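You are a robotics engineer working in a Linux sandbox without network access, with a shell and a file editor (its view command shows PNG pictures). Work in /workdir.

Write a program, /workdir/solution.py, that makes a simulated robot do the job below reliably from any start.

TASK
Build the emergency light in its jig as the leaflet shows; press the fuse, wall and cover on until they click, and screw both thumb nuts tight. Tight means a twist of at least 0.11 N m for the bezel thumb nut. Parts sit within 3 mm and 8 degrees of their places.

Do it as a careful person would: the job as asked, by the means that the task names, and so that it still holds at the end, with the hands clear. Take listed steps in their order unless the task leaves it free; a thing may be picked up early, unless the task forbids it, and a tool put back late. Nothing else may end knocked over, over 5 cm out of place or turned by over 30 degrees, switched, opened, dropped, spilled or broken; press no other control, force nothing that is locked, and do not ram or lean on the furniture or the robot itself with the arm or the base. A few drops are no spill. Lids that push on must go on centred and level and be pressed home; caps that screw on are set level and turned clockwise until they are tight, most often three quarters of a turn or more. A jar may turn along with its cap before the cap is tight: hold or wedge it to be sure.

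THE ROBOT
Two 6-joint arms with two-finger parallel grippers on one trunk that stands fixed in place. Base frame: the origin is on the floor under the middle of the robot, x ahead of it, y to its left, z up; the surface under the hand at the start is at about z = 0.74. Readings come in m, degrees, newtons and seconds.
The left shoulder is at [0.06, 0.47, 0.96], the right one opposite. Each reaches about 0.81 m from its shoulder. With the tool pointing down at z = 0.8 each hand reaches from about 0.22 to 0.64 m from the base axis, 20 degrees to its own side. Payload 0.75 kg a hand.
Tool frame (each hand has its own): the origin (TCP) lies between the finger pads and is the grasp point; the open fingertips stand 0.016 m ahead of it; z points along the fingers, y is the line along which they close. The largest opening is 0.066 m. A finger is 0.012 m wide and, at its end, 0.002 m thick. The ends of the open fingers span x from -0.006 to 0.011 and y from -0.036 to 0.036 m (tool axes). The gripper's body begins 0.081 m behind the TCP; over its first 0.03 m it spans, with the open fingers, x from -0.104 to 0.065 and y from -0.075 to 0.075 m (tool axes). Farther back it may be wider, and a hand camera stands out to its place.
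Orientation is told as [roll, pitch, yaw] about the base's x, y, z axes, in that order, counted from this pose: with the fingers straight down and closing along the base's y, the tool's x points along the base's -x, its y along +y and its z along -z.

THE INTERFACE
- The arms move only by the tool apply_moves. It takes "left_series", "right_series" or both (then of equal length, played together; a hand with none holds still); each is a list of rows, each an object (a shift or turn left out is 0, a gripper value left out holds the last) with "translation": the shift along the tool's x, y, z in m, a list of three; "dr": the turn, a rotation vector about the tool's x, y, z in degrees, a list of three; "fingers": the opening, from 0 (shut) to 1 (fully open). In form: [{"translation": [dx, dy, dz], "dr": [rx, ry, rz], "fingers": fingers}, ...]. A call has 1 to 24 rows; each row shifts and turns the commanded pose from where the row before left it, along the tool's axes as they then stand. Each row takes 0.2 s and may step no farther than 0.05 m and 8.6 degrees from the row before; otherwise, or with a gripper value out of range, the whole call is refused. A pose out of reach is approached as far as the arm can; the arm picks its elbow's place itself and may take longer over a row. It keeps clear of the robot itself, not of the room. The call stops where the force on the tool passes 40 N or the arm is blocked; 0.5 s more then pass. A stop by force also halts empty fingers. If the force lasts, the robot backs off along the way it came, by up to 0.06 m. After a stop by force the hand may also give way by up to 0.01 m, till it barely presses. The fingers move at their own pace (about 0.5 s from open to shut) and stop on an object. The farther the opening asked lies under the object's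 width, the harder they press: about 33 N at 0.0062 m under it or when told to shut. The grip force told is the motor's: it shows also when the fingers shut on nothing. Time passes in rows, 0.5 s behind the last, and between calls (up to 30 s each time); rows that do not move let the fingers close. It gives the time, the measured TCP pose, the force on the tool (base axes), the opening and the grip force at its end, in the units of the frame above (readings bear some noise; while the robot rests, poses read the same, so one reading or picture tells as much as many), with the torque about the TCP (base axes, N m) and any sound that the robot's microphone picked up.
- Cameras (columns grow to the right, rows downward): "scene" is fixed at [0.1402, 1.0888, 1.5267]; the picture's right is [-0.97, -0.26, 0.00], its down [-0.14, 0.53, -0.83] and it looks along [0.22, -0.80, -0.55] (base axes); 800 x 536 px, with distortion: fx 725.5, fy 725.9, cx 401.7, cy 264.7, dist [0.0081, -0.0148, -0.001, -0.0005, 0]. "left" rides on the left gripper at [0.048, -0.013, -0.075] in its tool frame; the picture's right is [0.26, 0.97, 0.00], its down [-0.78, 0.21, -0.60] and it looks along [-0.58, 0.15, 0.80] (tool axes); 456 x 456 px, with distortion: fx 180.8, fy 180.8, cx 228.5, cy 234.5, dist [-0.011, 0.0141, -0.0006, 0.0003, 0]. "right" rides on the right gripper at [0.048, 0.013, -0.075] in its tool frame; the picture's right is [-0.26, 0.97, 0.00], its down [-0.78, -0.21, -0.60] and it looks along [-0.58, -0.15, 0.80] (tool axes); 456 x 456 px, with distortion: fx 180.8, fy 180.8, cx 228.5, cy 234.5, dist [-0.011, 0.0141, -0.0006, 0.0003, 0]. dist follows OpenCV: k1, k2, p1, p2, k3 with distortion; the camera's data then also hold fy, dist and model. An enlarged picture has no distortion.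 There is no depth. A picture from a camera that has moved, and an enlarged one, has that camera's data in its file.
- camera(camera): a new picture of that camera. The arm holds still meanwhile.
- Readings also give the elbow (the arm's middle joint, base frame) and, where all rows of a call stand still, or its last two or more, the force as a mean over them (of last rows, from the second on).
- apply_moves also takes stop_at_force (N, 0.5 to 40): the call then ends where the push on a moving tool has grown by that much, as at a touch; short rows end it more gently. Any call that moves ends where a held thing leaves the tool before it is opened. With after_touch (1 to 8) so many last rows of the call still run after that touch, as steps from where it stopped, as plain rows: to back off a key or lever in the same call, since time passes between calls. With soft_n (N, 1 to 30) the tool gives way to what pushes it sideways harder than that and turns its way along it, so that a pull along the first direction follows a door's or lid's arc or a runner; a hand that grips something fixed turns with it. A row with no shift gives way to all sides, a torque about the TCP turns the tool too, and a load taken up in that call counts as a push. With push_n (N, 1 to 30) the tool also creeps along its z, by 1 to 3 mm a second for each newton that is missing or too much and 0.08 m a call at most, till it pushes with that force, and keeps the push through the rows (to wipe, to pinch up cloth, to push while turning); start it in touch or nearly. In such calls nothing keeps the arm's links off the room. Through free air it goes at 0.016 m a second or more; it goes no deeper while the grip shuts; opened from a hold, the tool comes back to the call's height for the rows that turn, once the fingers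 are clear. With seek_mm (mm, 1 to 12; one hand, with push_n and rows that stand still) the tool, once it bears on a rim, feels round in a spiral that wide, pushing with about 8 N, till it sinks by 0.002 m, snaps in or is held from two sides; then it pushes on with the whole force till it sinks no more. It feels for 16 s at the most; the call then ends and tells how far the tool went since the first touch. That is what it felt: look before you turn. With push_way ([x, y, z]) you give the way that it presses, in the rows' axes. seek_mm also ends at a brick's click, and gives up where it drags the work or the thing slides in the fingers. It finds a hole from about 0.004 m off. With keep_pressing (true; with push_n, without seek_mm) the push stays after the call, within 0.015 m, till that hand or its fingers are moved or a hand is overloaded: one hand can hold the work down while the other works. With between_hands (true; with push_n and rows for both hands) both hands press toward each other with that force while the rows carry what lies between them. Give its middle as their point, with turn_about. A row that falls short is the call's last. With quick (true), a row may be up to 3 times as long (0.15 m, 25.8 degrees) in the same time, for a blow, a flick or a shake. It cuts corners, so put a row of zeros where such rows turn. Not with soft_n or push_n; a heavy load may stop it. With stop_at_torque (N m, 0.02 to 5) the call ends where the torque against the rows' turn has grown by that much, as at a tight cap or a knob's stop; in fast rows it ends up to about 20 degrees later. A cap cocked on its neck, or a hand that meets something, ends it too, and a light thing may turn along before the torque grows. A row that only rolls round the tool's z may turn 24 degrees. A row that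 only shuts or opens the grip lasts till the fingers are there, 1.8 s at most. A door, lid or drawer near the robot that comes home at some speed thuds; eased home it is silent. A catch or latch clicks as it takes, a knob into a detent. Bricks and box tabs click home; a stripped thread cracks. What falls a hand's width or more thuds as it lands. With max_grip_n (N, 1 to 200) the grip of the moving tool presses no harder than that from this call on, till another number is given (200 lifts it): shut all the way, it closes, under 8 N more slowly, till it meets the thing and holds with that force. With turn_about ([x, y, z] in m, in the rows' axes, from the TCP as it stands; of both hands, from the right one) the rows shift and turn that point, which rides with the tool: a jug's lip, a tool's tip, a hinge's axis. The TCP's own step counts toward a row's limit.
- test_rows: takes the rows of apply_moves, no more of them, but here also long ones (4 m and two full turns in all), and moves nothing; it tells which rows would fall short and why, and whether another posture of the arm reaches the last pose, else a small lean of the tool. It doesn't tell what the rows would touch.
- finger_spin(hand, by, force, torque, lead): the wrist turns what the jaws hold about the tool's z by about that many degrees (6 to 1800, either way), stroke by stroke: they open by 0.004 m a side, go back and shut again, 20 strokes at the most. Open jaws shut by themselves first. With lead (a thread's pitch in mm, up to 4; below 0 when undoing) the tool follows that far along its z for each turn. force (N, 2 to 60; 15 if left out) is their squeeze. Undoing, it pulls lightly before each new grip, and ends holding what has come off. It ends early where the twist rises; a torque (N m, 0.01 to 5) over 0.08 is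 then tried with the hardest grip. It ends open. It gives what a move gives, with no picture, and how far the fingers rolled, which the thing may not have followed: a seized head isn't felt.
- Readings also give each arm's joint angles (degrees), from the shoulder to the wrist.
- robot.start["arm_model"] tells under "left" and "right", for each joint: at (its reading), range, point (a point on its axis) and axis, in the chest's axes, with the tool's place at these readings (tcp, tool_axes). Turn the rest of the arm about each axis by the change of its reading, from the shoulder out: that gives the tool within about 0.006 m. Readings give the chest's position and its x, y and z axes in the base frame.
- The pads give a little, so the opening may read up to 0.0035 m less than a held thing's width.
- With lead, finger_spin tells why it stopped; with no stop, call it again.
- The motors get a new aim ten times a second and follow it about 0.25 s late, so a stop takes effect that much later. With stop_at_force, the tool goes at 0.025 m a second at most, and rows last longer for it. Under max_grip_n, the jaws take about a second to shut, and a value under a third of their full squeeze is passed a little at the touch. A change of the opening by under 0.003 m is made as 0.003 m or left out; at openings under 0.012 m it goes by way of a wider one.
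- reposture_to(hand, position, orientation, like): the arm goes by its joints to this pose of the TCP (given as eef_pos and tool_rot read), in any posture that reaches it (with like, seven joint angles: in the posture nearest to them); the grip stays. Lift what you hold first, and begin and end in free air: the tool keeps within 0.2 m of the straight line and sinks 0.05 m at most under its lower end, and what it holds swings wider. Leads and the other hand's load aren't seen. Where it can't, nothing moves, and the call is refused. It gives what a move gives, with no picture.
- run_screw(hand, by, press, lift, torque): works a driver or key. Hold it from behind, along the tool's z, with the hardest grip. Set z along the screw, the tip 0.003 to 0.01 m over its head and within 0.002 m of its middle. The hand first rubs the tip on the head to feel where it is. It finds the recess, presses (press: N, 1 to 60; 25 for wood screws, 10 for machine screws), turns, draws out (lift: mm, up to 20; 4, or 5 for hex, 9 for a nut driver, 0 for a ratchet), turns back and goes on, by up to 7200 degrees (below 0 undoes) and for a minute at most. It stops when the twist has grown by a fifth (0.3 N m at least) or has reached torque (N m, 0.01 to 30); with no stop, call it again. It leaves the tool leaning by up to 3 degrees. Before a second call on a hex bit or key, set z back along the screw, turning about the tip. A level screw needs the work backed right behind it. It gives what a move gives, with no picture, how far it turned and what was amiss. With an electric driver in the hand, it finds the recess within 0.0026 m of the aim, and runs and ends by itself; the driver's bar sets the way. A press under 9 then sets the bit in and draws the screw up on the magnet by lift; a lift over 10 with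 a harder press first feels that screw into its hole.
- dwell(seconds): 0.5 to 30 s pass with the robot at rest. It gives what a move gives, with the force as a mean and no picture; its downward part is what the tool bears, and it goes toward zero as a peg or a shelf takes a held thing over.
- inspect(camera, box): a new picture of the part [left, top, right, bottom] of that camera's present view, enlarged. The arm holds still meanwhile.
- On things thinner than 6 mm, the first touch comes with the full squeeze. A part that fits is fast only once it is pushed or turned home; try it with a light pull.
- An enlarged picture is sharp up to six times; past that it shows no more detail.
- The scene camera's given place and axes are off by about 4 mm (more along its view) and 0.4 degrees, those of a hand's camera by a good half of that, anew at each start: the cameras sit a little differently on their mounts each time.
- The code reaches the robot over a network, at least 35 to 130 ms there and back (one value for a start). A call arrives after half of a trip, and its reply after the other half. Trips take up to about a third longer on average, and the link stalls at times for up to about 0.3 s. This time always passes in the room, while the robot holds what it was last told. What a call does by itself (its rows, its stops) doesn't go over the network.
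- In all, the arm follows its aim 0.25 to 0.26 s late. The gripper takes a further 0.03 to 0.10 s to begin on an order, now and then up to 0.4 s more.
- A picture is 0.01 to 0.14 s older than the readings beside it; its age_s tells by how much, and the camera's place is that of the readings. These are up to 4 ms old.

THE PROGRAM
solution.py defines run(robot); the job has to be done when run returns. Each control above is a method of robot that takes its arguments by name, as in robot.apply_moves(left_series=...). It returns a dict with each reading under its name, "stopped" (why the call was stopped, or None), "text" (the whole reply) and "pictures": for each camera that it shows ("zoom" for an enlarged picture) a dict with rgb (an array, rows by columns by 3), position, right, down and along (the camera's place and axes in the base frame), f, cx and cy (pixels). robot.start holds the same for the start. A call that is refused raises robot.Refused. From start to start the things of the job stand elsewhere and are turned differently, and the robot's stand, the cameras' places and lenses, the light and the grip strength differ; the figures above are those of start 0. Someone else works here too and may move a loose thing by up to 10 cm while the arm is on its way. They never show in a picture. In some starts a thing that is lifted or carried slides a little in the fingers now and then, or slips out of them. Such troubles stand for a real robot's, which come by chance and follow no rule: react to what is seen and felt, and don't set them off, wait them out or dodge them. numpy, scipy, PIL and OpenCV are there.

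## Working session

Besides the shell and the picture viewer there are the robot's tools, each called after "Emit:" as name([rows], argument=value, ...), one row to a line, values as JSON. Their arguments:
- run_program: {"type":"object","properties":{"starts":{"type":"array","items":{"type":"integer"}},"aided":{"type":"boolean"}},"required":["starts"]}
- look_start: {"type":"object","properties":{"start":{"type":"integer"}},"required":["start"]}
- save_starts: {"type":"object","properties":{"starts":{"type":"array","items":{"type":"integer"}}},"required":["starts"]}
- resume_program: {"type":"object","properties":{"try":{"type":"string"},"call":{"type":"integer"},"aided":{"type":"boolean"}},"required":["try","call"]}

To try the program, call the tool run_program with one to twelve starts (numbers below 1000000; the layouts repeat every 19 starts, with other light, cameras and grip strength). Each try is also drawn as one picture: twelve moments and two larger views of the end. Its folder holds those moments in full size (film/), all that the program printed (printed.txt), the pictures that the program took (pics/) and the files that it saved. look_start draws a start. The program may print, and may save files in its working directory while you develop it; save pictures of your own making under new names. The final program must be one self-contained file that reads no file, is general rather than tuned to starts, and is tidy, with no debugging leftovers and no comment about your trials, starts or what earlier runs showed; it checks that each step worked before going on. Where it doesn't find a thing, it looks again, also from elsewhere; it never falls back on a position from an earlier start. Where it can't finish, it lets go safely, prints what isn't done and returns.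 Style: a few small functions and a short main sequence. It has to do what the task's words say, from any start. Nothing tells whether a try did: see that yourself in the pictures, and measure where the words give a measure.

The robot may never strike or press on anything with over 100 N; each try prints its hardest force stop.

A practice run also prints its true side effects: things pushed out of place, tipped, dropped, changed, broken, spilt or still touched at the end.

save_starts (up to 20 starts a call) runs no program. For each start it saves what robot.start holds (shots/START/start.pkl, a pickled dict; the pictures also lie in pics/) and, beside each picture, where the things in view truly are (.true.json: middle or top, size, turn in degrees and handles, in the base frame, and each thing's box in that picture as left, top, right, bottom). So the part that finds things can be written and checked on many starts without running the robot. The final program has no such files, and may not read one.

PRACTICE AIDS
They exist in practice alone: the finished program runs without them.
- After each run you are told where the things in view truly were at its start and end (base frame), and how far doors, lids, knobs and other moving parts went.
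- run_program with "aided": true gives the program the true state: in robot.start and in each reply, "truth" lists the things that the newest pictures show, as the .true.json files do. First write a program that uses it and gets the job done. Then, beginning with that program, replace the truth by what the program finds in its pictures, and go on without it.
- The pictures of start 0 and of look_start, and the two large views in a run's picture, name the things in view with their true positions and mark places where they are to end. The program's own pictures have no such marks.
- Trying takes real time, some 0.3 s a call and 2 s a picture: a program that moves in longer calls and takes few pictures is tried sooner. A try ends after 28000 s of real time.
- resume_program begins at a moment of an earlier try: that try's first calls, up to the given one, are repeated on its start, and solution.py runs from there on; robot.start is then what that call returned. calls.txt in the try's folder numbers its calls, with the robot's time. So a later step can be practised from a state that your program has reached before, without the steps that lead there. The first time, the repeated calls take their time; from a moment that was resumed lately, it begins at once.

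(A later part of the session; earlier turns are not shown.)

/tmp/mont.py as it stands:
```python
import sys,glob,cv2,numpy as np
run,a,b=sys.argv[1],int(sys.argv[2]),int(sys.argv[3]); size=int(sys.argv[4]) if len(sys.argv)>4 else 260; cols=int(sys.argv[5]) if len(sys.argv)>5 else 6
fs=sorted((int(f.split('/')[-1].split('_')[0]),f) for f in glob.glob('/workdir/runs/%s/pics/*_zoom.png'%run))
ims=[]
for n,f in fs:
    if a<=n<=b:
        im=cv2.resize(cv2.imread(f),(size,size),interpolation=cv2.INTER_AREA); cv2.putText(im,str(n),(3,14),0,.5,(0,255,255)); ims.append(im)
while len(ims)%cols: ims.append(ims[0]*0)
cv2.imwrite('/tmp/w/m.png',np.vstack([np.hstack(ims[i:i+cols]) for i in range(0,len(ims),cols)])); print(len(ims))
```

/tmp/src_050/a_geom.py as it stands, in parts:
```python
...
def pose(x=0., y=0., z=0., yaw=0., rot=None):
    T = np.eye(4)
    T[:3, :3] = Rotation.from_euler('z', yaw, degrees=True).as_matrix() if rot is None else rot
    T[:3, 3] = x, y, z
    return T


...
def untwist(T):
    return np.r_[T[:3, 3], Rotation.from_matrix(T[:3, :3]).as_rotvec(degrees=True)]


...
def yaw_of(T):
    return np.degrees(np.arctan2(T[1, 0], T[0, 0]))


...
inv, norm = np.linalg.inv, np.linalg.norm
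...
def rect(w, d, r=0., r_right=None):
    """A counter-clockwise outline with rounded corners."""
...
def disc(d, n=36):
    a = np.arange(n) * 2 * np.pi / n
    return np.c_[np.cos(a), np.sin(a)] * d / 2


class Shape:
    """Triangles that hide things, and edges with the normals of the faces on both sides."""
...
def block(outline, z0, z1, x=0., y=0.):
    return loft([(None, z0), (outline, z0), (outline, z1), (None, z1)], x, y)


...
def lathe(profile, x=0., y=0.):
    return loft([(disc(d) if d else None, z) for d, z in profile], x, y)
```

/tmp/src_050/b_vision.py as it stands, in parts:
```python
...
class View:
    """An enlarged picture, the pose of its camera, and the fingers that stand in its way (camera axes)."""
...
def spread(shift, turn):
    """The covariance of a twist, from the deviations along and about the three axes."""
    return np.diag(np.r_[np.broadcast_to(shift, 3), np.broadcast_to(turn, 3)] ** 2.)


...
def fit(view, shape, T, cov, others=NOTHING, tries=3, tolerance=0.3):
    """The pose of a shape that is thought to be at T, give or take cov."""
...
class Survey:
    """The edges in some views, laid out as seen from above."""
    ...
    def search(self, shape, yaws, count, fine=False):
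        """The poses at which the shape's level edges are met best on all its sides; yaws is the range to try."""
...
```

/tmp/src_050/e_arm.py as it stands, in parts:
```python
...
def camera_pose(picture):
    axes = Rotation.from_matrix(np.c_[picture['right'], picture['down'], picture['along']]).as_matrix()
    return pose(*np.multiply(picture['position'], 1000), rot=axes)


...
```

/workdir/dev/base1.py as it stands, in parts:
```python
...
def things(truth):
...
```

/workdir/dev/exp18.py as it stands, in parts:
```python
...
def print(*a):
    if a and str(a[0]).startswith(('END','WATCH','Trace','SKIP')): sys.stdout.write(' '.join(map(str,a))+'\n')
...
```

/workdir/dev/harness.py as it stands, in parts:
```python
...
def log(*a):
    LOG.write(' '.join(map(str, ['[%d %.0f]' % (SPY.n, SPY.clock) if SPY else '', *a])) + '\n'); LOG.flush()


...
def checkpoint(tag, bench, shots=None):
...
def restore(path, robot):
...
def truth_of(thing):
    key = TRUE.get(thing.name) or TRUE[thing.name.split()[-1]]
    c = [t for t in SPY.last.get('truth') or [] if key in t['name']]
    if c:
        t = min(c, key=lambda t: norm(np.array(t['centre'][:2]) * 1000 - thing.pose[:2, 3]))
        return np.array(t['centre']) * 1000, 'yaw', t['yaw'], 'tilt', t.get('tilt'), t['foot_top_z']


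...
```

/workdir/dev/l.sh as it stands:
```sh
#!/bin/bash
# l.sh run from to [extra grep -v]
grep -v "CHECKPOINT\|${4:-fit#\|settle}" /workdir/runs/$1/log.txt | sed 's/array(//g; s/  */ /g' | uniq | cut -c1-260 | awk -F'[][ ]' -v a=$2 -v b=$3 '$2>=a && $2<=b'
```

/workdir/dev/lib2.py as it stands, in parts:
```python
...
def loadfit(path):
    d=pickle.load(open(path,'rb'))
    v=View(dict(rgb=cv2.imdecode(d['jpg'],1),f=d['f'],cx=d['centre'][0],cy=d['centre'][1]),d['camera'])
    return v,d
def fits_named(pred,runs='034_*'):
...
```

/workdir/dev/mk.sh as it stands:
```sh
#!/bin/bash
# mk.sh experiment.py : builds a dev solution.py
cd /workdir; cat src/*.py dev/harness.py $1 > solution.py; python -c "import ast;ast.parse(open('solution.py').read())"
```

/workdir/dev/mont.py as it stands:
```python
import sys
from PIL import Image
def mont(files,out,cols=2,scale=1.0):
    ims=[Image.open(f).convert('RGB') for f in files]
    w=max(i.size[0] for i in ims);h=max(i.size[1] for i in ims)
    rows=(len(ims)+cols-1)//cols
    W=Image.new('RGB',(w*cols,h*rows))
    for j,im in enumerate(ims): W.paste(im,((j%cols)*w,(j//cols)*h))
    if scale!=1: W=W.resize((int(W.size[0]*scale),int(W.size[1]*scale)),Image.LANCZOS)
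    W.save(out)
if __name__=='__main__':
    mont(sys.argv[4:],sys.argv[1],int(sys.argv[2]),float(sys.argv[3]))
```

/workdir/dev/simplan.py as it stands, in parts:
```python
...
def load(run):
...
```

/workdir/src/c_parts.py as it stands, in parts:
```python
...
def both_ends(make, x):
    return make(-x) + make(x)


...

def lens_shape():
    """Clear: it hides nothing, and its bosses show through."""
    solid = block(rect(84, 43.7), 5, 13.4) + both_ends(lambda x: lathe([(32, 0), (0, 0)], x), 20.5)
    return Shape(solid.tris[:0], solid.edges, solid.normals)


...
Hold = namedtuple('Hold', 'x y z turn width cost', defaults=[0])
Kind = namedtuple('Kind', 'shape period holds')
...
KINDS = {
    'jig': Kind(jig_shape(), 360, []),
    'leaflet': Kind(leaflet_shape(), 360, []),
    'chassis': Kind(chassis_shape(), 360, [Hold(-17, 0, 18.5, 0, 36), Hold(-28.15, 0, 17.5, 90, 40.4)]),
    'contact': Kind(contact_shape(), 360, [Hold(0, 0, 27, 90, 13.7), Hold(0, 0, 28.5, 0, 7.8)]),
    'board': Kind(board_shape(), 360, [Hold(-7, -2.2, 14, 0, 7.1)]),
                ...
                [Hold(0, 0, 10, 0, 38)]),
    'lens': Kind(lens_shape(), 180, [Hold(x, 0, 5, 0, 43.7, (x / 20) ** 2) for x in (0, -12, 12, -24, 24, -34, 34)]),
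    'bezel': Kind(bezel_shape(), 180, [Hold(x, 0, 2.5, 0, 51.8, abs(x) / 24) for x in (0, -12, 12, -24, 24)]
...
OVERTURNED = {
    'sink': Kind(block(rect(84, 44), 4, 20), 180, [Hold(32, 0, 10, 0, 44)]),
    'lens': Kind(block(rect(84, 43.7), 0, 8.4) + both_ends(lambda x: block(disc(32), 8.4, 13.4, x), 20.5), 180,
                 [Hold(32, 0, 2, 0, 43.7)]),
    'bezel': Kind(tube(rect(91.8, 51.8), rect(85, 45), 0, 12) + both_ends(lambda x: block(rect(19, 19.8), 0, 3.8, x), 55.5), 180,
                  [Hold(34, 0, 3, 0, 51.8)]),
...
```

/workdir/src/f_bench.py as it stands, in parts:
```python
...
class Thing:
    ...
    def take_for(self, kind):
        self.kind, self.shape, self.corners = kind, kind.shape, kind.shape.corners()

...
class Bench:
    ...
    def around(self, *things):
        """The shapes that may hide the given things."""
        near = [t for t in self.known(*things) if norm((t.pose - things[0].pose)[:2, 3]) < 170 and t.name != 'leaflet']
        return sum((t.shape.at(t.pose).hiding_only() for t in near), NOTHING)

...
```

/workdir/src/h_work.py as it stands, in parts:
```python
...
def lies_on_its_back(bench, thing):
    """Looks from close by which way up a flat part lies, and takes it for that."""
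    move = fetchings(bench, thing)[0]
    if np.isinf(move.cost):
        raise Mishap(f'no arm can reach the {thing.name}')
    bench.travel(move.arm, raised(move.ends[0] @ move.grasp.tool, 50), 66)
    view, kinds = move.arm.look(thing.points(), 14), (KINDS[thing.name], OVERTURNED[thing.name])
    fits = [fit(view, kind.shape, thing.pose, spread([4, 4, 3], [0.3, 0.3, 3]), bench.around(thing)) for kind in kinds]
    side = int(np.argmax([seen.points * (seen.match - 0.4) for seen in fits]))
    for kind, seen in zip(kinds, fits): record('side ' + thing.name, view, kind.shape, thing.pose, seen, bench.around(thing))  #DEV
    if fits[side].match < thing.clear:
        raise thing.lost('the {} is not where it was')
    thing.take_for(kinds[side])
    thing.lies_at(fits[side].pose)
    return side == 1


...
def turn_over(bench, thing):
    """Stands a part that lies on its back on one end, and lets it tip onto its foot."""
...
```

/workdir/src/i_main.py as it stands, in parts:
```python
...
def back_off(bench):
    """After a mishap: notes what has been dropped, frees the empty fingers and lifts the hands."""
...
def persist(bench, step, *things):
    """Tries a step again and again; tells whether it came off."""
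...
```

View /tmp/w/m.png

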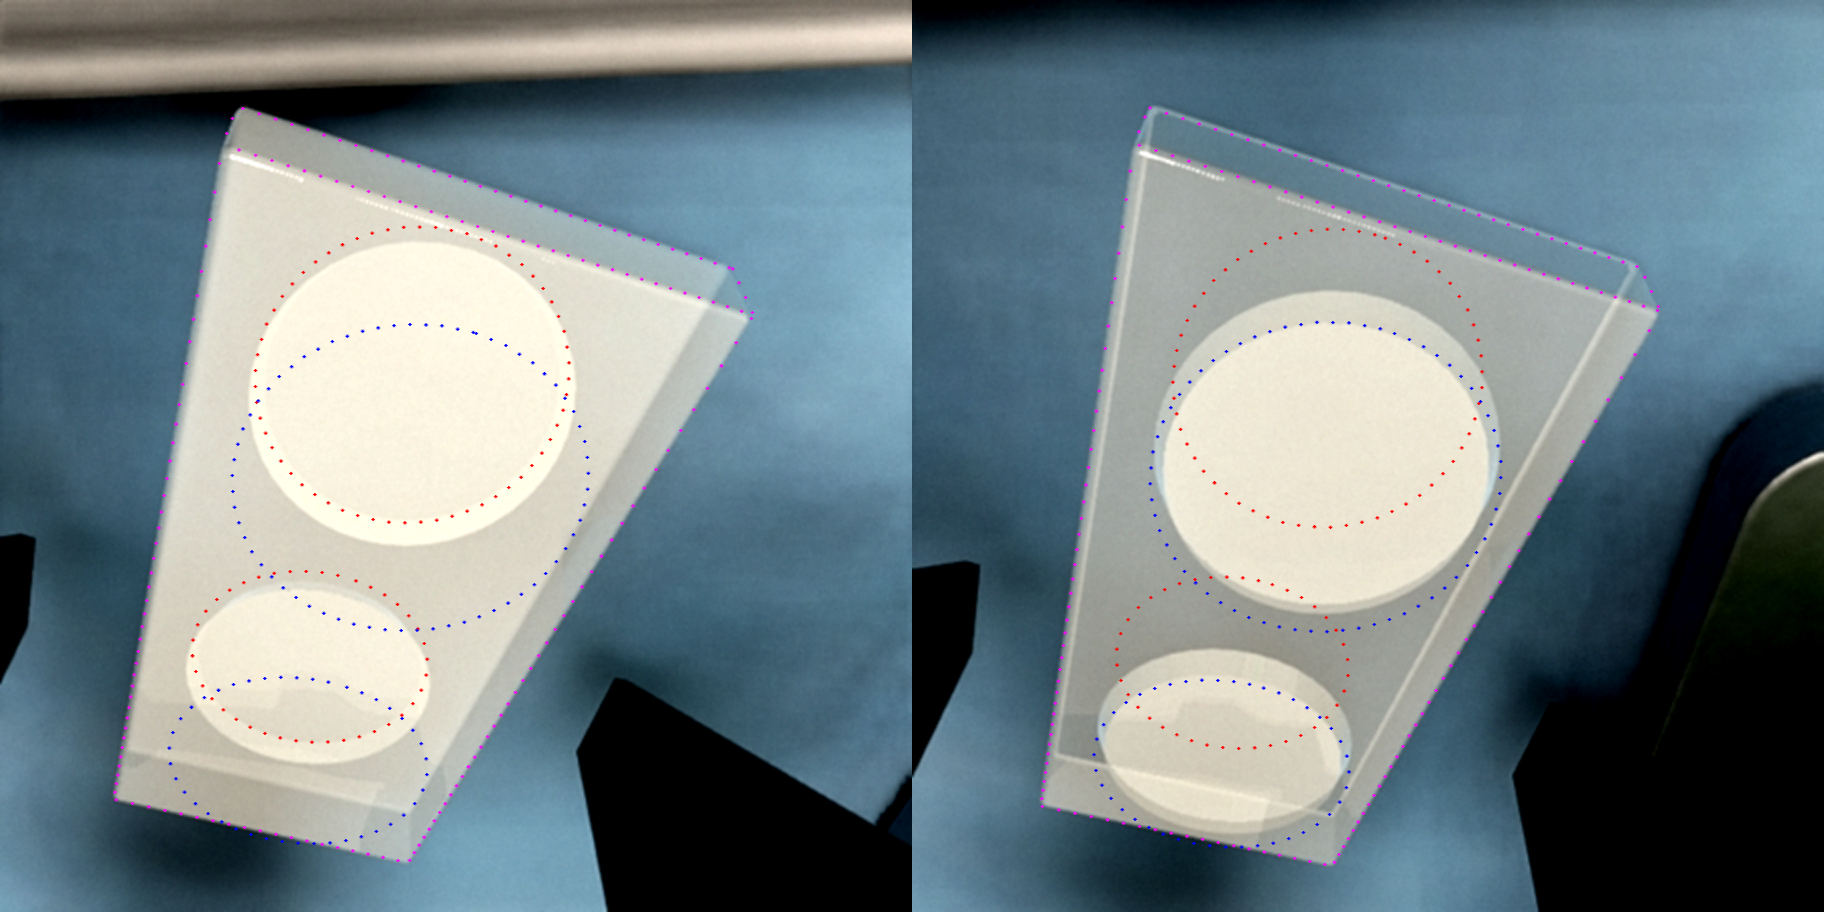

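```bash
cd /workdir; cat > /tmp/t57.py <<'EOF'
exec(open('/workdir/dev/lib2.py').read())
QUIET=True
def lens(plate,boss,d=32.7):
    solid = block(rect(84, 43.7), plate, plate+8.4) + both_ends(lambda x: lathe([(d, boss), (0, boss)], x), 20.5)
    return Shape(solid.tris[:0], solid.edges, solid.normals)
A,B=lens(5,4.7),lens(0,8.7)
rng=np.random.default_rng(0)
rows=[]
for run,k,nm,m,n,path in fits_named(lambda nm,m,n: nm=='lens' and m>.4,'04[78]_*'):
    v,d=loadfit(path)
    dist=norm((v.camera-d['pose'])[:3,3])
    if dist>190 or dist<120: continue
    T=pose(*(d['pose'][:3,3]+rng.normal(0,1.5,3)),yaw_of(d['pose']))
    fits=[fit(v,s,T,spread([4,4,3],[.3,.3,3])) for s in (A,B)]
    rows.append((dist,fits[0].match,fits[1].match,m,norm((fits[0].pose-d['pose'])[:3,3])))
rows=np.array(sorted(rows))
for r in rows: print('%.0f %.2f %.2f d=%.2f  old %.2f %.1f'%(r[0],r[1],r[2],r[1]-r[2],r[3],r[4]), end=' | ')
print()
for k in (590,592,596,610,612,614):
    j=json.load(open('/workdir/runs/050_start105/pics/%d_zoom.json'%k)); im=cv2.imread('/workdir/runs/050_start105/pics/%d_zoom.png'%k)[...,::-1]
    v=View(dict(j,rgb=np.ascontiguousarray(im)),camera_pose(j))
    for s in (A,B):
        fs=[fit(v,s,T,spread([5,5,6],[3,3,4])) for _,T in Survey([v]).search(s,(0,180),3)]
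        f=max(fs,key=lambda f:f.match); print(k,round(f.match,2),f.points,f.pose[:3,3],round(norm((v.camera-f.pose)[:3,3])))
for name in ('held lens','seated lens'):
  print(name)
  for run,k,nm,m,n,path in fits_named(lambda nm,m,n: nm==name,'048_*'):
    v,d=loadfit(path)
    a,b=[fit(v,s,d['before'],spread([1,1,1.5],1)) for s in (KINDS['lens'].shape,A)]
    print('  %s %.2f -> %.2f'%(run,a.match,b.match),untwist(inv(d['before'])@a.pose).round(1),untwist(inv(d['before'])@b.pose).round(1))
EOF
export OMP_NUM_THREADS=1 OPENBLAS_NUM_THREADS=1; timeout 500 python /tmp/t57.py
```

```text
120 0.76 0.61 d=0.15  old 0.55 0.2 | 121 0.52 0.52 d=0.01  old 0.46 1.9 | 122 0.79 0.65 d=0.14  old 0.61 0.2 | 122 0.81 0.72 d=0.09  old 0.72 0.4 | 123 0.74 0.67 d=0.08  old 0.65 0.3 | 129 0.74 0.67 d=0.07  old 0.53 0.2 | 130 0.77 0.65 d=0.12  old 0.52 0.3 | 130 0.70 0.52 d=0.17  old 0.58 0.4 | 133 0.77 0.62 d=0.15  old 0.63 0.3 | 134 0.54 0.49 d=0.05  old 0.41 0.9 | 135 0.75 0.53 d=0.22  old 0.63 0.2 | 135 0.75 0.56 d=0.19  old 0.59 0.5 | 135 0.77 0.54 d=0.23  old 0.61 0.3 | 136 0.77 0.65 d=0.12  old 0.54 0.4 | 136 0.73 0.62 d=0.11  old 0.55 0.3 | 137 0.74 0.57 d=0.17  old 0.58 0.6 | 137 0.76 0.63 d=0.12  old 0.50 0.4 | 137 0.51 0.57 d=-0.06  old 0.48 7.9 | 137 0.72 0.50 d=0.22  old 0.55 0.6 | 139 0.58 0.53 d=0.05  old 0.42 0.9 | 139 0.76 0.56 d=0.21  old 0.63 0.3 | 139 0.81 0.59 d=0.22  old 0.66 0.3 | 139 0.71 0.71 d=0.00  old 0.55 0.3 | 139 0.53 0.40 d=0.13  old 0.41 0.4 | 139 0.77 0.61 d=0.16  old 0.67 0.1 | 142 0.65 0.59 d=0.06  old 0.49 0.6 | 143 0.54 0.44 d=0.10  old 0.45 0.5 | 145 0.75 0.60 d=0.15  old 0.66 0.3 | 145 0.82 0.69 d=0.14  old 0.62 0.2 | 145 0.80 0.69 d=0.11  old 0.67 0.4 | 146 0.78 0.61 d=0.17  old 0.64 0.4 | 147 0.79 0.69 d=0.10  old 0.68 0.4 | 148 0.75 0.68 d=0.07  old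 0.57 0.2 | 
590 0.83 396 [292.74  88.99 739.04] 145
590 0.68 388 [292.83  89.19 735.39] 148
592 0.83 555 [291.65  88.63 739.15] 118
592 0.62 544 [291.6   89.16 735.74] 121
596 0.81 571 [291.46  88.97 738.89] 107
596 0.73 553 [291.61  88.72 734.54] 110
610 0.6 395 [325.09  81.17 735.84] 145
610 0.89 400 [324.93  81.1  740.79] 141
612 0.61 553 [324.39  81.23 736.41] 118
612 0.93 561 [324.27  81.16 741.39] 114
614 0.63 569 [323.79  81.18 736.49] 106
614 0.95 580 [323.63  81.2  741.5 ] 102
held lens
  048_start66 0.44 -> 0.45 [-0.2 -0.1  0.1 -0.7  0.1 -0.4] [-0.3 -0.1 -0.2 -0.5  0.5 -0.3]
  048_start66 0.44 -> 0.49 [-0.2 -0.1  0.1 -0.1  0.1 -0. ] [-0.2 -0.  -0.2  0.1  0.4  0.1]
  048_start69 0.36 -> 0.38 [ 0.1 -0.3  0.9 -0.9  0.2  0.4] [ 0.1 -0.3  1.  -0.8  0.1  0.3]
  048_start69 0.45 -> 0.47 [-0.1  0.1  0.3 -0.4  0.2  0.1] [-0.1  0.1  0.2 -0.3  0.3  0. ]
  048_start70 0.39 -> 0.36 [ 0.1 -0.2  0.1 -0.4  0.   0.2] [-0.2 -0.1 -0.1 -0.4  0.5  0.2]
  048_start70 0.39 -> 0.41 [ 0.1 -0.1  0.   0.  -0.  -0. ] [-0.2 -0.1 -0.3 -0.   0.5 -0. ]
  048_start71 0.56 -> 0.70 [ 0.1 -0.3  0.2 -0.5 -0.   0.3] [ 0.  -0.3 -0.2 -0.4 -0.2  0.3]
  048_start71 0.55 -> 0.70 [-0.  -0.2  0.  -0.4  0.2  0.2] [ 0.  -0.1 -0.3 -0.3 -0.1  0.1]
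  048_start73 0.34 -> 0.37 [-0.6  0.1 -0.2 -0.9  0.4 -0.2] [-0.6  0.2 -0.5 -0.5  0.6 -0.1]
  048_start73 0.44 -> 0.43 [-0.  -0.1  0.   0.2 -0.3 -0.5] [-0.3 -0.1 -0.2  0.2  0.1 -0.4]
  048_start74 0.51 -> 0.60 [-0.   0.1 -0.2 -0.  -0.   0.3] [-0.1  0.1 -0.7  0.3  0.6  0.4]
  048_start74 0.50 -> 0.62 [-0.   0.1  0.   0.2  0.   0.2] [-0.1  0.  -0.4  0.2  0.5  0.2]
  048_start75 0.52 -> 0.63 [-0.2 -0.  -0.  -0.3  0.1 -0.1] [-0.2  0.  -0.4 -0.1  0.4 -0. ]
  048_start75 0.54 -> 0.68 [-0.1  0.   0.1 -0.1  0.1 -0. ] [-0.1  0.  -0.3  0.1  0.4  0.1]
  048_start80 0.61 -> 0.78 [ 0.1  0.4 -0.5  0.3 -0.1  0.7] [-0.   0.4 -0.8  0.3  0.3  0.8]
  048_start80 0.29 -> 0.32 [-0.1 -0.2  0.5 -0.3 -0.  -0. ] [-0.2 -0.2  0.6 -0.2  0.  -0. ]
  048_start80 0.42 -> 0.42 [-0.  -0.1 -0.3 -1.2  0.2 -0.2] [-0.  -0.1 -0.1 -1.3  0.1 -0.2]
  048_start80 0.29 -> 0.32 [ 1.  -0.2  0.2 -1.1  1.9 -0.5] [ 1.  -0.1  0.2 -0.9  1.9 -0.5]
  048_start80 0.34 -> 0.38 [-0.5  0.4  0.9 -1.3  0.5 -0.4] [ 0.2 -0.1 -0.5 -0.5  0.   0. ]
  048_start83 0.41 -> 0.38 [ 0.1 -0.2  0.8 -0.7 -0.2 -0.1] [ 0.2 -0.2  0.7 -0.6 -0.4 -0.2]
  048_start83 0.45 -> 0.44 [-0.   0.   0.2 -0.   0.1 -0.1] [ 0.   0.1 -0.   0.2 -0.1 -0.1]
  048_start84 0.53 -> 0.60 [-0.2 -0.1  0.5 -0.8 -0.1 -0. ] [-0.1  0.  -0.  -0.3  0.3  0.2]
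  048_start84 0.53 -> 0.66 [-0.1  0.1 -0.   0.   0.1  0.1] [-0.2  0.2 -0.6  0.3  0.7  0.3]
  048_start86 0.59 -> 0.75 [0.1 0.1 0.3 0.1 0.1 0.1] [ 0.   0.1 -0.   0.1  0.3  0.1]
  048_start86 0.62 -> 0.78 [-0.   0.   0.   0.3 -0.1 -0. ] [-0.1  0.  -0.3  0.3  0.2 -0. ]
seated lens
  048_start66 0.47 -> 0.64 [0.9 0.5 0.6 0.2 0.1 0.5] [0.9 0.5 0.  0.2 0.6 0.5]
  048_start69 0.58 -> 0.65 [ 0.5  1.1 -0.9  0.5 -1.5  0.2] [ 0.4  1.  -0.8  0.2 -1.3  0.2]
  048_start70 0.45 -> 0.54 [-1.6  0.8  1.4  0.   0.1 -0.1] [-1.6  0.7  1.2 -0.3 -0.1 -0.1]
  048_start71 0.60 -> 0.76 [ 0.8 -0.9  0.7 -0.2  0.8 -0.2] [ 0.8 -0.9  0.5 -0.1  0.8 -0.2]
  048_start73 0.39 -> 0.48 [-1.   2.1 -0.3  0.1 -0.5  0.4] [-1.2  2.1 -0.5  0.4 -0.3  0.4]
  048_start74 0.55 -> 0.70 [-2.2  0.4  0.7 -0.3  0.3  0.3] [-2.2  0.4  0.2 -0.1  0.6  0.3]
  048_start75 0.65 -> 0.77 [-1.4  0.6  0.3  0.1  0.1 -0.3] [-1.5  0.5 -0.   0.1  0.2 -0.3]
  048_start80 0.41 -> 0.41 [ 1.9 -1.1  2.4  1.9 -0.6  0.5] [ 1.8 -1.2  2.8  1.4  0.2  0.5]
  048_start80 0.57 -> 0.57 [-0.9 -1.8  2.6  0.5 -0.8  0.2] [-0.9 -1.8  2.6  0.5 -0.8  0.2]
  048_start80 0.39 -> 0.68 [ 1.3 -1.6  2.3 -0.2  0.2  0.5] [ 4.3 -1.7  2.4 -0.6  0.2  0.5]
  048_start80 0.50 -> 0.57 [ 0.7 -0.6  0.7 -0.2 -1.  -0. ] [ 0.3 -0.7 -0.5 -0.2 -0.7 -0.1]
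  048_start83 0.55 -> 0.58 [ 0.1 -1.8 -0.4  0.3 -0.2  0. ] [ 0.3 -2.1 -0.2 -0.1 -0.2  0. ]
  048_start84 0.58 -> 0.71 [-2.  -0.3  0.5  0.3 -0.1  0.5] [-2.1 -0.3  0.1  0.3  0.3  0.5]
  048_start86 0.63 -> 0.81 [ 1.1  0.5  0.2 -0.4  0.7  0.1] [ 1.1  0.5  0.  -0.3  0.8  0.1]
```

```bash
cd /workdir; python - <<'EOF'
import re
p='src/c_parts.py'; s=open(p).read()
s=s.replace('''def lens_shape():
    """Clear: it hides nothing, and its bosses show through."""
    solid = block(rect(84, 43.7), 5, 13.4) + both_ends(lambda x: lathe([(32, 0), (0, 0)], x), 20.5)
''','''def lens_shape(plate, bosses):
    """Clear: it hides nothing, and the roots of its bosses show through."""
    solid = block(rect(84, 43.7), plate, plate + 8.4) + both_ends(lambda x: lathe([(32.7, bosses), (0, bosses)], x), 20.5)
''')
s=s.replace("Kind(lens_shape(), 180,","Kind(lens_shape(5, 4.7), 180,")
s=s.replace('''    'lens': Kind(block(rect(84, 43.7), 0, 8.4) + both_ends(lambda x: block(disc(32), 8.4, 13.4, x), 20.5), 180,
                 [Hold(32, 0, 2, 0, 43.7)]),
''','''    'lens': Kind(lens_shape(0, 8.7), 180, [Hold(32, 0, 2, 0, 43.7)]),
''')
open(p,'w').write(s)
p='src/h_work.py'; s=open(p).read()
s=s.replace("spread([4, 4, 3], [0.3, 0.3, 3]), bench.around(thing)) for kind in kinds]","spread([4, 4, 3], [0.3, 0.3, 3]), bench.around(thing), 8) for kind in kinds]")
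s=s.replace("side = int(np.argmax([seen.points * (seen.match - 0.4) for seen in fits]))","side = int(np.argmax([seen.points * (seen.match - bar) for seen, bar in zip(fits, (0.4, 0.44))]))")
open(p,'w').write(s)
EOF
grep -n "corners" src/*.py | grep -v "def \|moved(T\|self.corners" | head -40; grep CHECKPOINT runs/048_start86/log.txt | grep after
```

```text
src/a_geom.py:72:    """A counter-clockwise outline with rounded corners."""
src/b_vision.py:184:        corners = eye[:2] + rays[:, :2] * (eye[2] - TABLE) / np.maximum(-rays[:, 2:], 0.7)
src/b_vision.py:185:        low = corners.min(0)
src/b_vision.py:186:        size = tuple(((corners.max(0) - low) / cell).astype(int))
src/b_vision.py:200:            P = corners[corners[:, 2] < eye[2] - 60]
src/f_bench.py:125:            points = np.r_[points, moved(arm.held.in_hand, arm.held.corners)]
src/f_bench.py:312:        survey.erase(moved(blank, thing.corners), 2)
src/g_plan.py:21:                P = moved(inv(G), thing.corners)
src/g_plan.py:78:    room, low, high = survey.room(), thing.corners.min(0), thing.corners.max(0)
src/g_plan.py:145:    x, _, z = min(moved(swing, thing.corners), key=lambda corner: corner[2])
src/g_plan.py:146:    leaning = pose(thing.corners[:, 0].max() - x, 0, -z) @ swing
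src/h_work.py:45:    view, _ = look_at_work(bench, arm, np.r_[thing.points(), moved(bench.seat(thing.name), thing.corners)], afresh)
src/h_work.py:84:    depth = thing.corners[:, 2].max() - (grasp.tool @ PINCH)[2, 3]
src/h_work.py:136:    look_at_held(bench, arm, arm.look(moved(arm.tcp @ thing.in_hand, thing.corners)))
src/h_work.py:165:    step, size = STEPS[thing.name], max(thing.corners[:, 0].max(), 20)
src/h_work.py:176:        mouth = moved(raised(bench.seat(thing.name), step.entry), thing.corners * [1, 1, 0])
src/h_work.py:177:        view, seen = look_at_work(bench, arm, np.r_[moved(arm.tcp @ thing.in_hand, thing.corners), mouth], afresh)
[53 77] CHECKPOINT after find the jig call 53
[92 113] CHECKPOINT after find the parts call 92
[145 219] CHECKPOINT after fit the chassis call 145
[171 263] CHECKPOINT after fit the black contact call 171
[196 304] CHECKPOINT after fit the red contact call 196
[221 343] CHECKPOINT after fit the board call 221
[242 376] CHECKPOINT after fit the relay call 242
[269 416] CHECKPOINT after fit the fuse call 269
[290 452] CHECKPOINT after fit the capacitor call 290
[333 519] CHECKPOINT after fit the wall call 333
[354 557] CHECKPOINT after fit the socket call 354
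[375 591] CHECKPOINT after fit the switch call 375
[405 644] CHECKPOINT after fit the cover call 405
[426 681] CHECKPOINT after fit the sink call 426
[447 715] CHECKPOINT after fit the left led call 447
[472 755] CHECKPOINT after fit the right led call 472
[496 794] CHECKPOINT after fit the left cup call 496
[524 842] CHECKPOINT after fit the right cup call 524
[549 883] CHECKPOINT after fit the lens call 549
[573 926] CHECKPOINT after fit the bezel call 573
[594 962] CHECKPOINT after fit the left nut call 594
[616 993] CHECKPOINT after fit the right nut call 616
[728 1230] CHECKPOINT after tighten the left nut call 728
[841 1473] CHECKPOINT after tighten the right nut call 841
```

```bash
cd /workdir; cat > dev/exp30.py <<'EOF'
LIMIT=1500
def flip_on_purpose(bench, thing):
    z = {'sink': 8, 'lens': 7, 'bezel': 4}[thing.name]
    h = OVERTURNED[thing.name].holds[0]
    thing.take_for(Kind(KINDS[thing.name].shape, 180, [h._replace(z=z)]))
    turn_over(bench, thing)
    thing.fallen = True
def dev_run(robot):
    bench,_,_=restore('/workdir/runs/048_start86/ck_after_fit_the_cover.pkl',robot)
    for name in ('lens','sink','bezel'):
        thing=bench.things[name]
        try:
            log('FLIP',name,truth_of(thing))
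            flip_on_purpose(bench,thing)
            log('FLIPPED',name,truth_of(thing))
            checkpoint('flipped '+name,bench)
            print(name, persist(bench,recover,thing))
            log('RECOVERED',name,truth_of(thing))
        except Mishap as m:
            print(name,'mishap',m); back_off(bench)
    persist(bench,clear_away)
EOF
dev/mk.sh dev/exp30.py
```

```text
(no output)
```

Emit:
resume_program(try="048_start86", call=405, aided=true)

```text
start 86: the program ran to its end; ended at 793 s after 95 calls; force stops 0; side effects: none; picture: runs/051_start86/film.png
truly, at the start (base frame, m): light chassis middle [0.296, 0.35, 0.759], turned -90.0 degrees; heat sink middle [0.303, 0.207, 0.754], turned -18.0 degrees; lamp lens middle [0.29, 0.094, 0.746], turned -108.0 degrees; reflector cup middle [0.44, 0.236, 0.756], turned -90.0 degrees; led module middle [0.584, 0.301, 0.748], turned -7.0 degrees; reflector cup middle [0.519, 0.025, 0.752], turned 177.0 degrees; led module middle [0.516, 0.172, 0.752], turned -90.0 degrees; lens bezel middle [0.509, -0.273, 0.75], turned 113.0 degrees; red battery contact middle [0.36, -0.144, 0.763], turned -91.0 degrees; black battery contact middle [0.292, -0.143, 0.763], turned -91.0 degrees; changeover relay middle [0.298, -0.2, 0.762], turned -91.0 degrees; charger board middle [0.362, -0.201, 0.757], turned -91.0 degrees; capacitor middle [0.297, -0.257, 0.757], turned -91.0 degrees; switch panel middle [0.442, -0.165, 0.761], turned -91.0 degrees; socket panel middle [0.438, -0.237, 0.761], turned -91.0 degrees; housing wall middle [0.404, 0.35, 0.772], turned -90.0 degrees
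truly, at the end (base frame, m): light chassis middle [0.424, 0.02, 0.767], turned -90.0 degrees; heat sink middle [0.303, 0.207, 0.754], turned -18.0 degrees; lamp lens middle [0.38, 0.272, 0.75], turned -120.0 degrees; reflector cup middle [0.44, 0.236, 0.756], turned -90.0 degrees; led module middle [0.584, 0.301, 0.748], turned -7.0 degrees; reflector cup middle [0.317, -0.003, 0.752], turned 162.0 degrees; led module middle [0.516, 0.172, 0.752], turned -90.0 degrees; lens bezel middle [0.506, -0.275, 0.75], turned 113.0 degrees; switch panel middle [0.393, -0.008, 0.797], turned -90.0 degrees; socket panel middle [0.424, -0.044, 0.797], turned 0.0 degrees; housing wall middle [0.424, 0.02, 0.786], turned -90.0 degrees; lamp cover middle [0.424, 0.02, 0.851], turned -90.0 degrees; bezel thumb nut middle [0.36, -0.265, 0.754], turned -90.0 degrees; bezel thumb nut middle [0.359, -0.315, 0.754], turned -90.0 degrees; housing parts tray middle [0.404, 0.288, 0.746], turned -90.0 degrees; electrical parts tray middle [0.402, -0.23, 0.746], turned -90.0 degrees
the lens lies upside down
lens True
sink mishap no arm can turn the sink over
bezel mishap no arm can turn the bezel over
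END calls 500 clock 792.5 real 106 cpu 11
```

```bash
cd /workdir; dev/l.sh 051_start86 0 900 settle; python /tmp/mont.py 051_start86 0 900 220 8
```

```text
[405 0] FLIP lens ([290., 94., 746.]), 'yaw', -108.0, 'tilt', 0, [0.74, 0.753])
[413 656] TURN lens left 3.2 lean 35 [359.96 229.83 786.04] [ 6.67 43.59 103.34 60.01 85.25 30.14]
[416 664] fit#0 lens m=0.73 n=401 d=[ 0.71 -0.68 0.43 -0.22 -0.47 0.31]
[418 666] fit#1 lens m=0.69 n=579 d=[ 0.44 -0.14 0.04 -0.08 -0.09 -0.02]
[419 668] down 61.7 [ 0.96 -1.72 2.25 -0.37 -0.18 -0.03]
[421 669] fit#2 lens m=0.67 n=558 d=[ 0.23 0.34 0.07 -0.07 -0.09 0.02]
[422 670] gripped lens gap 42.9 width 43.7 slip [ 0.32 -0.72 -0.14 0.16 0.02 0.56] 32.7
[427 680] fit#3 held lens m=0.71 n=549 d=[-0.52 0.36 0.86 -0.83 0.49 -1. ]
[427 680] held [0.71, 0.71, 0.71]
[432 688] FLIPPED lens ([385., 267., 750.]), 'yaw', -120.0, 'tilt', 180, [0.744, 0.757])
[438 694] fit#4 lens m=0.54 n=320 d=[ 0.37 1.32 -3.35 -0.18 0.04 0. ]
[438 694] fit#5 lens m=0.52 n=227 d=[ 1.03 -0.7 0.23 -0.01 -0.17 -0.17]
[438 694] fit#6 lens m=0.28 n=319 d=[ 0.09 -2.92 0.89 0.1 -0.03 0.04]
[438 694] fit#7 lens m=0.31 n=209 d=[ 1.65 -0.6 1.14 -0.03 0.02 -0.91]
[438 694] fit#8 lens m=0.20 n=173 d=[-1.4 -2.24 -0.18 0.03 0.01 4.31]
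[438 694] fit#9 lens m=0.29 n=87 d=[ 1.17 0.81 0.07 -0.01 0.01 1.27]
[438 694] locate lens [(0.54, 0.41, 384.0, 268.0, 739.0), (0.31, 0.12, 402.0, 298.0, 742.0), (0.29, 0.11, 436.0, 254.0, 742.0)]
[440 700] fit#10 side lens m=0.60 n=469 d=[-1.8 0.38 1.26 -0.04 -0.25 -0.12]
[440 700] fit#11 side lens m=0.87 n=481 d=[-0.98 0.41 6.92 0.04 0.07 -0.12]
[447 711] TURN lens left 3.4 lean 35 [356.38 240.01 784.74] [ 5.93 42.92 105.04 59.48 85.07 29.05]
[450 719] fit#12 lens m=0.71 n=401 d=[ 0.43 -0.28 0.61 0.04 -0.14 -0.08]
[452 721] fit#13 lens m=0.76 n=582 d=[ 0.11 -0.1 -0.13 -0.05 0.02 0.11]
[454 724] down 61.7 [ 1.47 -1.01 0.83 0.12 -0.4 -0.01]
[458 727] fit#14 lens m=0.80 n=556 d=[ 0.03 0.2 0.08 -0.04 0.04 0.07]
[459 728] gripped lens gap 42.9 width 43.7 slip [ 0.34 0.05 -0.29 -0.54 -1.15 0.21] 32.8
[464 738] fit#15 held lens m=0.73 n=551 d=[ 0.05 0.02 -0.1 -0.6 -0.11 -0.37]
[464 738] held [0.73, 0.73, 0.74]
[475 751] fit#16 lens m=0.87 n=316 d=[ 0.03 0.84 -0.77 -0.15 0.06 -0.06]
[475 751] fit#17 lens m=0.79 n=220 d=[ 0.11 -0.37 0.69 -0.24 -0.24 -0.24]
[475 751] fit#18 lens m=0.35 n=320 d=[ 2.61 -0.57 -1.39 -0.04 -0. 0.09]
[475 751] fit#19 lens m=0.38 n=212 d=[ 2.98 -1.65 -0.49 -0.04 0.02 -0.94]
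[475 751] fit#20 lens m=0.43 n=130 d=[-0.2 -1.02 -0.11 -0.01 0.01 2.94]
[475 751] fit#21 lens m=0.72 n=192 d=[-0.35 0.01 -0.15 -0.24 -0.05 0.25]
[475 751] locate lens [(0.87, 0.45, 378.0, 271.0, 742.0), (0.38, 0.12, 396.0, 305.0, 742.0), (0.72, 0.1, 357.0, 236.0, 742.0)]
[477 757] fit#22 side lens m=0.91 n=476 d=[-0.02 -0.05 1.01 0.09 0.11 0.06]
[477 757] fit#23 side lens m=0.68 n=465 d=[ 0.05 0.17 -2.46 -0.04 -0.14 0.06]
[477 757] RECOVERED lens ([380., 272., 750.]), 'yaw', -120.0, 'tilt', 0, [0.744, 0.757])
[477 757] FLIP sink ([303., 207., 754.]), 'yaw', -18.0, 'tilt', 0, [0.744, 0.764])
[487 772] FLIP bezel ([ 506., -275., 750.]), 'yaw', 113.0, 'tilt', 0, [0.744, 0.756])
40
```

View /workdir/runs/051_start86/film.png

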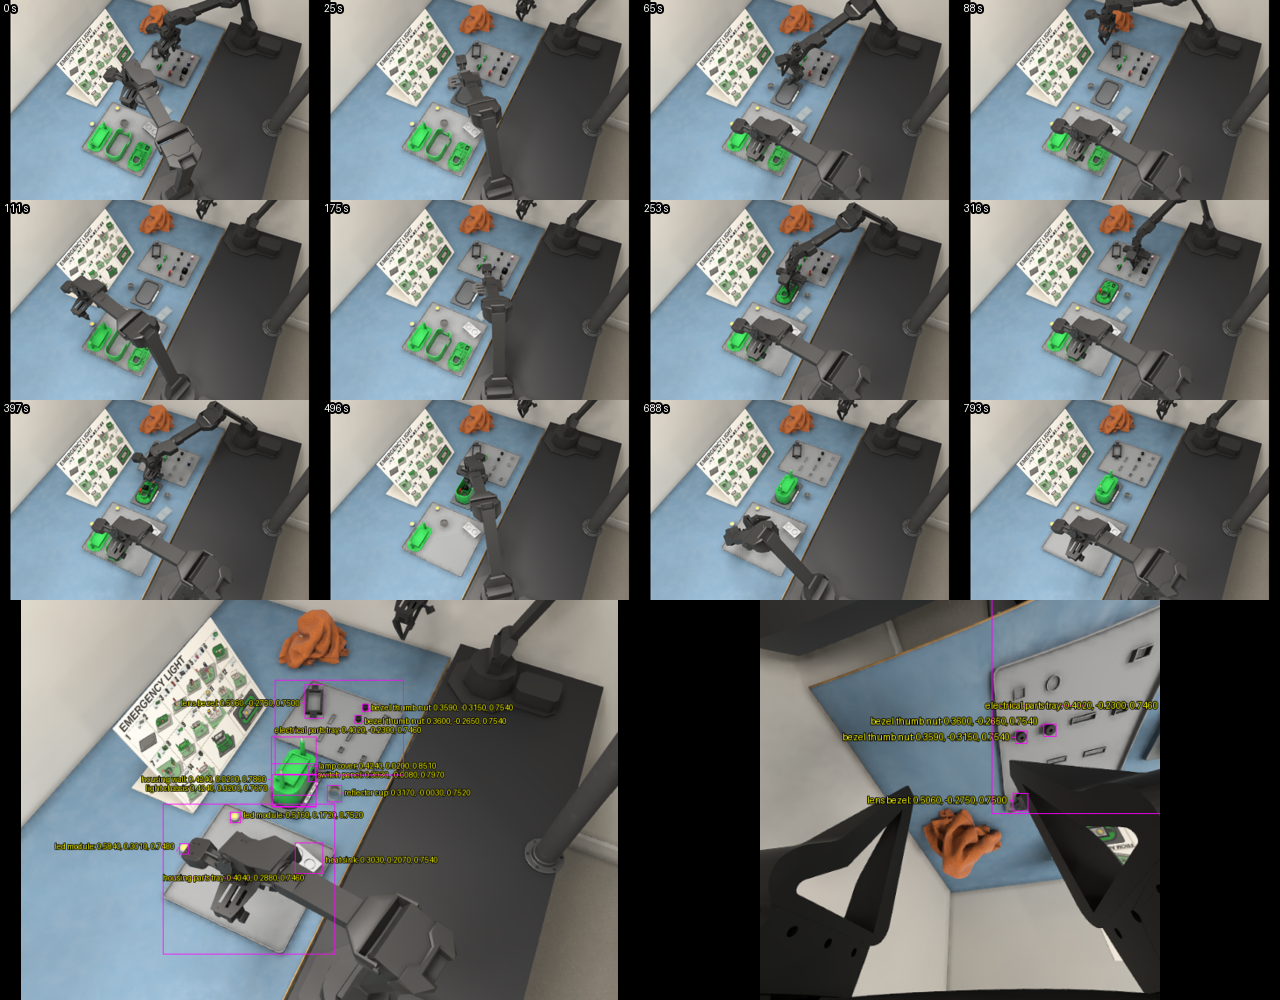

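```bash
cd /workdir; cat dev/simplan.py | head -60; cat src/d_chain.py
```

```text
exec(open('/workdir/dev/lib2.py').read())
QUIET=True
RealSurvey=Survey
def load(run):
    b,_,_=restore('/workdir/runs/%s/ck_after_find_the_parts.pkl'%run,None)
    _,shots,_=restore('/workdir/runs/%s/ck_shots.pkl'%run,None)
    for v,a,q in shots:
        a=b.arms[0 if a.side=='left' else 1]
        v.camera=a.chain.forward(q+a.offsets)[0]@a.mount
    s=RealSurvey([v for v,_,_ in shots])
    for t in b.loose():
        if not t.nested: s.erase(t.points(),16,bare=True)
    b.bare=(s.room()>0).astype(np.uint8)
    return b
class Survey:
    def __init__(s,views): s.m=B.bare.copy()
    def erase(s,pts,bare=False):
        if not bare:
            h=cv2.convexHull((pts[:,:2]-BENCH[0]).astype(np.int32)); cv2.fillConvexPoly(s.m,h,0); cv2.polylines(s.m,[h],True,0,7)
    def room(s):
        return cv2.distanceTransform(s.m,cv2.DIST_L2,3)
Bench.survey=lambda s,a,spots: []
OUT=[]
def pick(bench,thing,move):
    thing.move=move
def set_down(bench,move):
    t=[t for t in bench.loose() if t.move is move][0]
    OUT.append('%s(%d,%d)>%s(%d,%d)%.0f'%(t.name,*t.pose[:2,3],move.arm.side[0].upper(),*move.ends[1][:2,3],move.cost)); t.pose=move.ends[1]; t.nested=False
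def simulate(b):
    global B; B=b; OUT.clear()
    for n in STEPS:
        t=b.things[n]
        try: fetch(b,t)
        except Mishap as e:
            OUT.append('FAIL '+str(e)); return False
        if t.move.cost>7: OUT.append('%s!%.0f'%(n,t.move.cost))
        t.pose,t.built=b.seat(n),True
    return True
def scatter(b,rng):
    j=b.things['jig'].pose[:2,3]
    for n in ('sink','lens','left cup','right cup','left led','right led'):
        t=b.things[n]
        if rng.random()<.3: continue
        home=t.pose
        for _ in range(200):
            t.pose=pose(rng.uniform(285,650),j[1]+rng.uniform(-30,230),741,rng.uniform(0,360))
            lo,hi=t.corners.min(0),t.corners.max(0)
            foot=moved(t.pose,np.mgrid[lo[0]:hi[0]:13j,lo[1]:hi[1]:7j,0:1].reshape(3,-1).T)
            ij=(foot[:,:2]-BENCH[0]).astype(int)
            if foot[:,0].min()>262 and b.bare[ij[:,1],ij[:,0]].all() and b.relief(t).headroom(foot+[0,0,3],8)>0 and fetching_cost(b,t,b.relief(t))<12: break
        else: t.pose=home
if __name__=='__main__':
    for run in sys.argv[1].split(','):
        for seed in ([None] if len(sys.argv)<3 else range(*map(int,sys.argv[2].split(':')))):
            b=load(run); t0=time.time()
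            if seed is not None: scatter(b,np.random.default_rng(seed+1000*int(run.split('start')[1])))
            ok=simulate(b)
            print(run,seed,b.things['jig'].pose[:2,3].round(),ok,'%.0fs'%(time.time()-t0),' '.join(OUT),flush=True)


# ---------------------------------------------------------------- the arms

DOWN = np.diag([-1., 1., -1.])
WRIST, REACH = 199.7, 594.


def tool(x, y, z, yaw=0., lean=0.):
    """A tool pose; a positive lean tips the fingers away from the hand's camera."""
    return pose(x, y, z, rot=Rotation.from_euler('yz', [-lean, yaw], degrees=True).as_matrix() @ DOWN)


class Chain:
    """An arm's kinematics, from its model."""

    def __init__(self, model, chest):
        used = [k for k, axis in enumerate(model['axis']) if any(axis)]
        self.used, self.at = used, np.array(model['at'])[used]
        self.axes, self.points = unit(np.array(model['axis'])[used]), (np.array(model['point'])[used] + chest) * 1000
        self.limits = np.array(model['range'])[used]
        axes = Rotation.from_matrix(np.transpose(model['tool_axes'])).as_matrix()
        self.tcp = pose(*(np.add(model['tcp'], chest) * 1000), rot=axes)
        self.shoulder = self.points[1]

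    def forward(self, q):
        """The tool's pose, and its twist (tool axes) for a degree of each joint."""
        T, axes, points = np.eye(4), [], []
        for R, axis, point in zip(Rotation.from_rotvec(self.axes * (q - self.at)[:, None], degrees=True).as_matrix(),
                                  self.axes, self.points):
            axes.append(T[:3, :3] @ axis)
            points.append(moved(T, point))
            T = T @ pose(*(point - R @ point), rot=R)
        T = T @ self.tcp
        return T, np.c_[np.radians(np.cross(axes, T[:3, 3] - points)) @ T[:3, :3], axes @ T[:3, :3]].T

    def inverse(self, goal, q):
        for _ in range(30):
            T, J = self.forward(q)
            step = np.linalg.solve(J.T @ J + 1e-4 * np.eye(6), J.T @ untwist(inv(T) @ goal))
            q = q + step * min(1, 20 / (abs(step).max() + 1e-9))
            if abs(step).max() < 1e-3:
                break
        return q

    def bearing(self, point):
        return np.degrees(np.arctan2(point[1] - self.shoulder[1], point[0] - self.shoulder[0]))

    def posture(self, T):
        """The joint angles for a tool pose, with the elbow up and the forearm not rolled over."""
        bearing, side = self.bearing(moved(T, [0, 0, -WRIST])), self.axes[0, 2]
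        return self.inverse(T, np.array([side * bearing, 30, 80, 0, 70, side * wrap(bearing - yaw_of(T @ pose(rot=DOWN)))]))

    def stretch(self, T):
        return norm(moved(T, [0, 0, -WRIST]) - self.shoulder)

    def within_reach(self, T):
        """The pose, drawn toward the shoulder as far as it has to be."""
        wrist = moved(T, [0, 0, -WRIST]) - self.shoulder
        beyond = norm(wrist[:2]) - np.sqrt(max(REACH ** 2 - wrist[2] ** 2, 0))
        return pose(*(-max(beyond, 0) * unit(wrist[:2]))) @ T


PINCH = pose(3.3, 0, 16)


def finger_shape(gap):
    """Both fingers (tool axes); only the edges that run to the tips are fitted."""
    def finger(side):
        def ring(x0, x1, inner, outer):
            y0, y1 = sorted([side * (gap / 2 + inner), side * (gap / 2 + outer)])
            return np.array([[x1, y1], [x0, y1], [x0, y0], [x1, y0]])
        waist = ring(-19.4, 17.7, 4.9, 24)
        end = loft([(waist, -34), (ring(-1.8, 8.4, 0.1, 0.2), np.array([16, 15.2, 15.2, 16]))])
        long = end.edges[..., 2].max(1) > 0
        root = loft([(None, -85), (ring(-20, 24, 7, 32), -85), (ring(-26, 27, 7, 30), -61), (ring(-24, 30, 6, 29), -52),
                     (ring(-22, 28, 5.5, 28), -43), (waist, -34)])
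        return Shape(end.tris, end.edges[long], end.normals[long]) + root.hiding_only()
    return finger(1) + finger(-1)


@lru_cache(64)
def hand_points(gap):
    """Points on the outside of the fingers, and on the gripper's body, camera, bracket and wrist (tool axes)."""
    fingers = [(x, side * (gap / 2 + y * max(2.5, min(0.48 * up, 28))), 16 - up)
               for up in (0, 2, 4, 7, 10, 14, 18, 23, 28, 34, 41, 50, 60, 72) for side in (-1, 1) for y in (0.2, 0.6, 1)
               for x in np.linspace(-2.3 - 0.35 * up, 8.9 + 0.25 * up, 5)]
    back = [(x, y, -81) for x in np.linspace(-104, 65, 18) for y in np.linspace(-75, 75, 16)]
    back += [(x, y, -70) for x in (33, 48, 63) for y in (-28, -14, 0, 14, 28)]
    back += [(-110, y, z) for y in range(-28, 29, 14) for z in range(-93, -166, -12)]
    back += [(x, y, z) for x in (-36, 36) for y in range(-36, 37, 18) for z in range(-96, -230, -19)]
    return np.array(fingers), np.array(back, float)


def calibrate(arms):
    """Sets each arm's reading errors and camera mount, and the places of the things, so that all sightings agree."""
    things = list(dict.fromkeys(thing for arm in arms for _, thing, _ in arm.sightings))

    def unpack(x):
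        places = x[12 * len(arms):].reshape(-1, 3)
        return (zip(arms, x[:12 * len(arms)].reshape(-1, 12)),
                {thing: pose(a, b, thing.level, yaw) for thing, (a, b, yaw) in zip(things, places)})

    def errors(x):
        (owns, places), out = unpack(x), []
        for arm, own in owns:
            mount = arm.told_mount @ twist(own[6:])
            out += [inv(arm.chain.forward(q + own[:6])[0] @ mount @ seen.pose) @ places[thing]
                    for q, thing, seen in arm.sightings]
            out += [inv(mount @ seen.pose) for seen in arm.finger_fits]
        out = np.array(out)
        return np.c_[out[:, :3, 3], Rotation.from_matrix(out[:, :3, :3]).as_rotvec(degrees=True)]

    x = np.r_[np.ravel([np.r_[arm.offsets, untwist(inv(arm.told_mount) @ arm.mount)] for arm in arms]),
              np.ravel([(*thing.pose[:2, 3], yaw_of(thing.pose)) for thing in things])]
    prior = np.r_[np.tile([2, 1, 1, 4, 2, 4, 2, 2, 4, 0.3, 0.3, 0.3], len(arms)) ** -2., np.zeros(3 * len(things))]
    weights = np.array([inv(inv(seen.weight + 1e-3 * np.eye(6)) + spread(0.25, 0.1))
                        for arm in arms for seen in [s for _, _, s in arm.sightings] + arm.finger_fits])
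    for sweep in range(8):
        e = errors(x)
        if sweep < 2:
            J = np.stack([(errors(x + 1e-3 * d) - e) / 1e-3 for d in np.eye(len(x))], 2)
        misfit = np.einsum('ki,kij,kj->k', e, weights, e) * (sweep > 1)
        w = weights / (1 + misfit / max(15, 2 * np.median(misfit)))[:, None, None]
        x -= np.linalg.solve(np.diag(prior) + np.einsum('kia,kij,kjb->ab', J, w, J),
                             prior * x + np.einsum('kia,kij,kj->a', J, w, e))
    owns, places = unpack(x)
    for arm, own in owns:
        arm.offsets, arm.mount = own[:6], arm.told_mount @ twist(own[6:])
    for thing in things:
        thing.pose = places[thing]
    log('calibrate', [arm.offsets for arm in arms], misfit.round().astype(int))  #DEV
```

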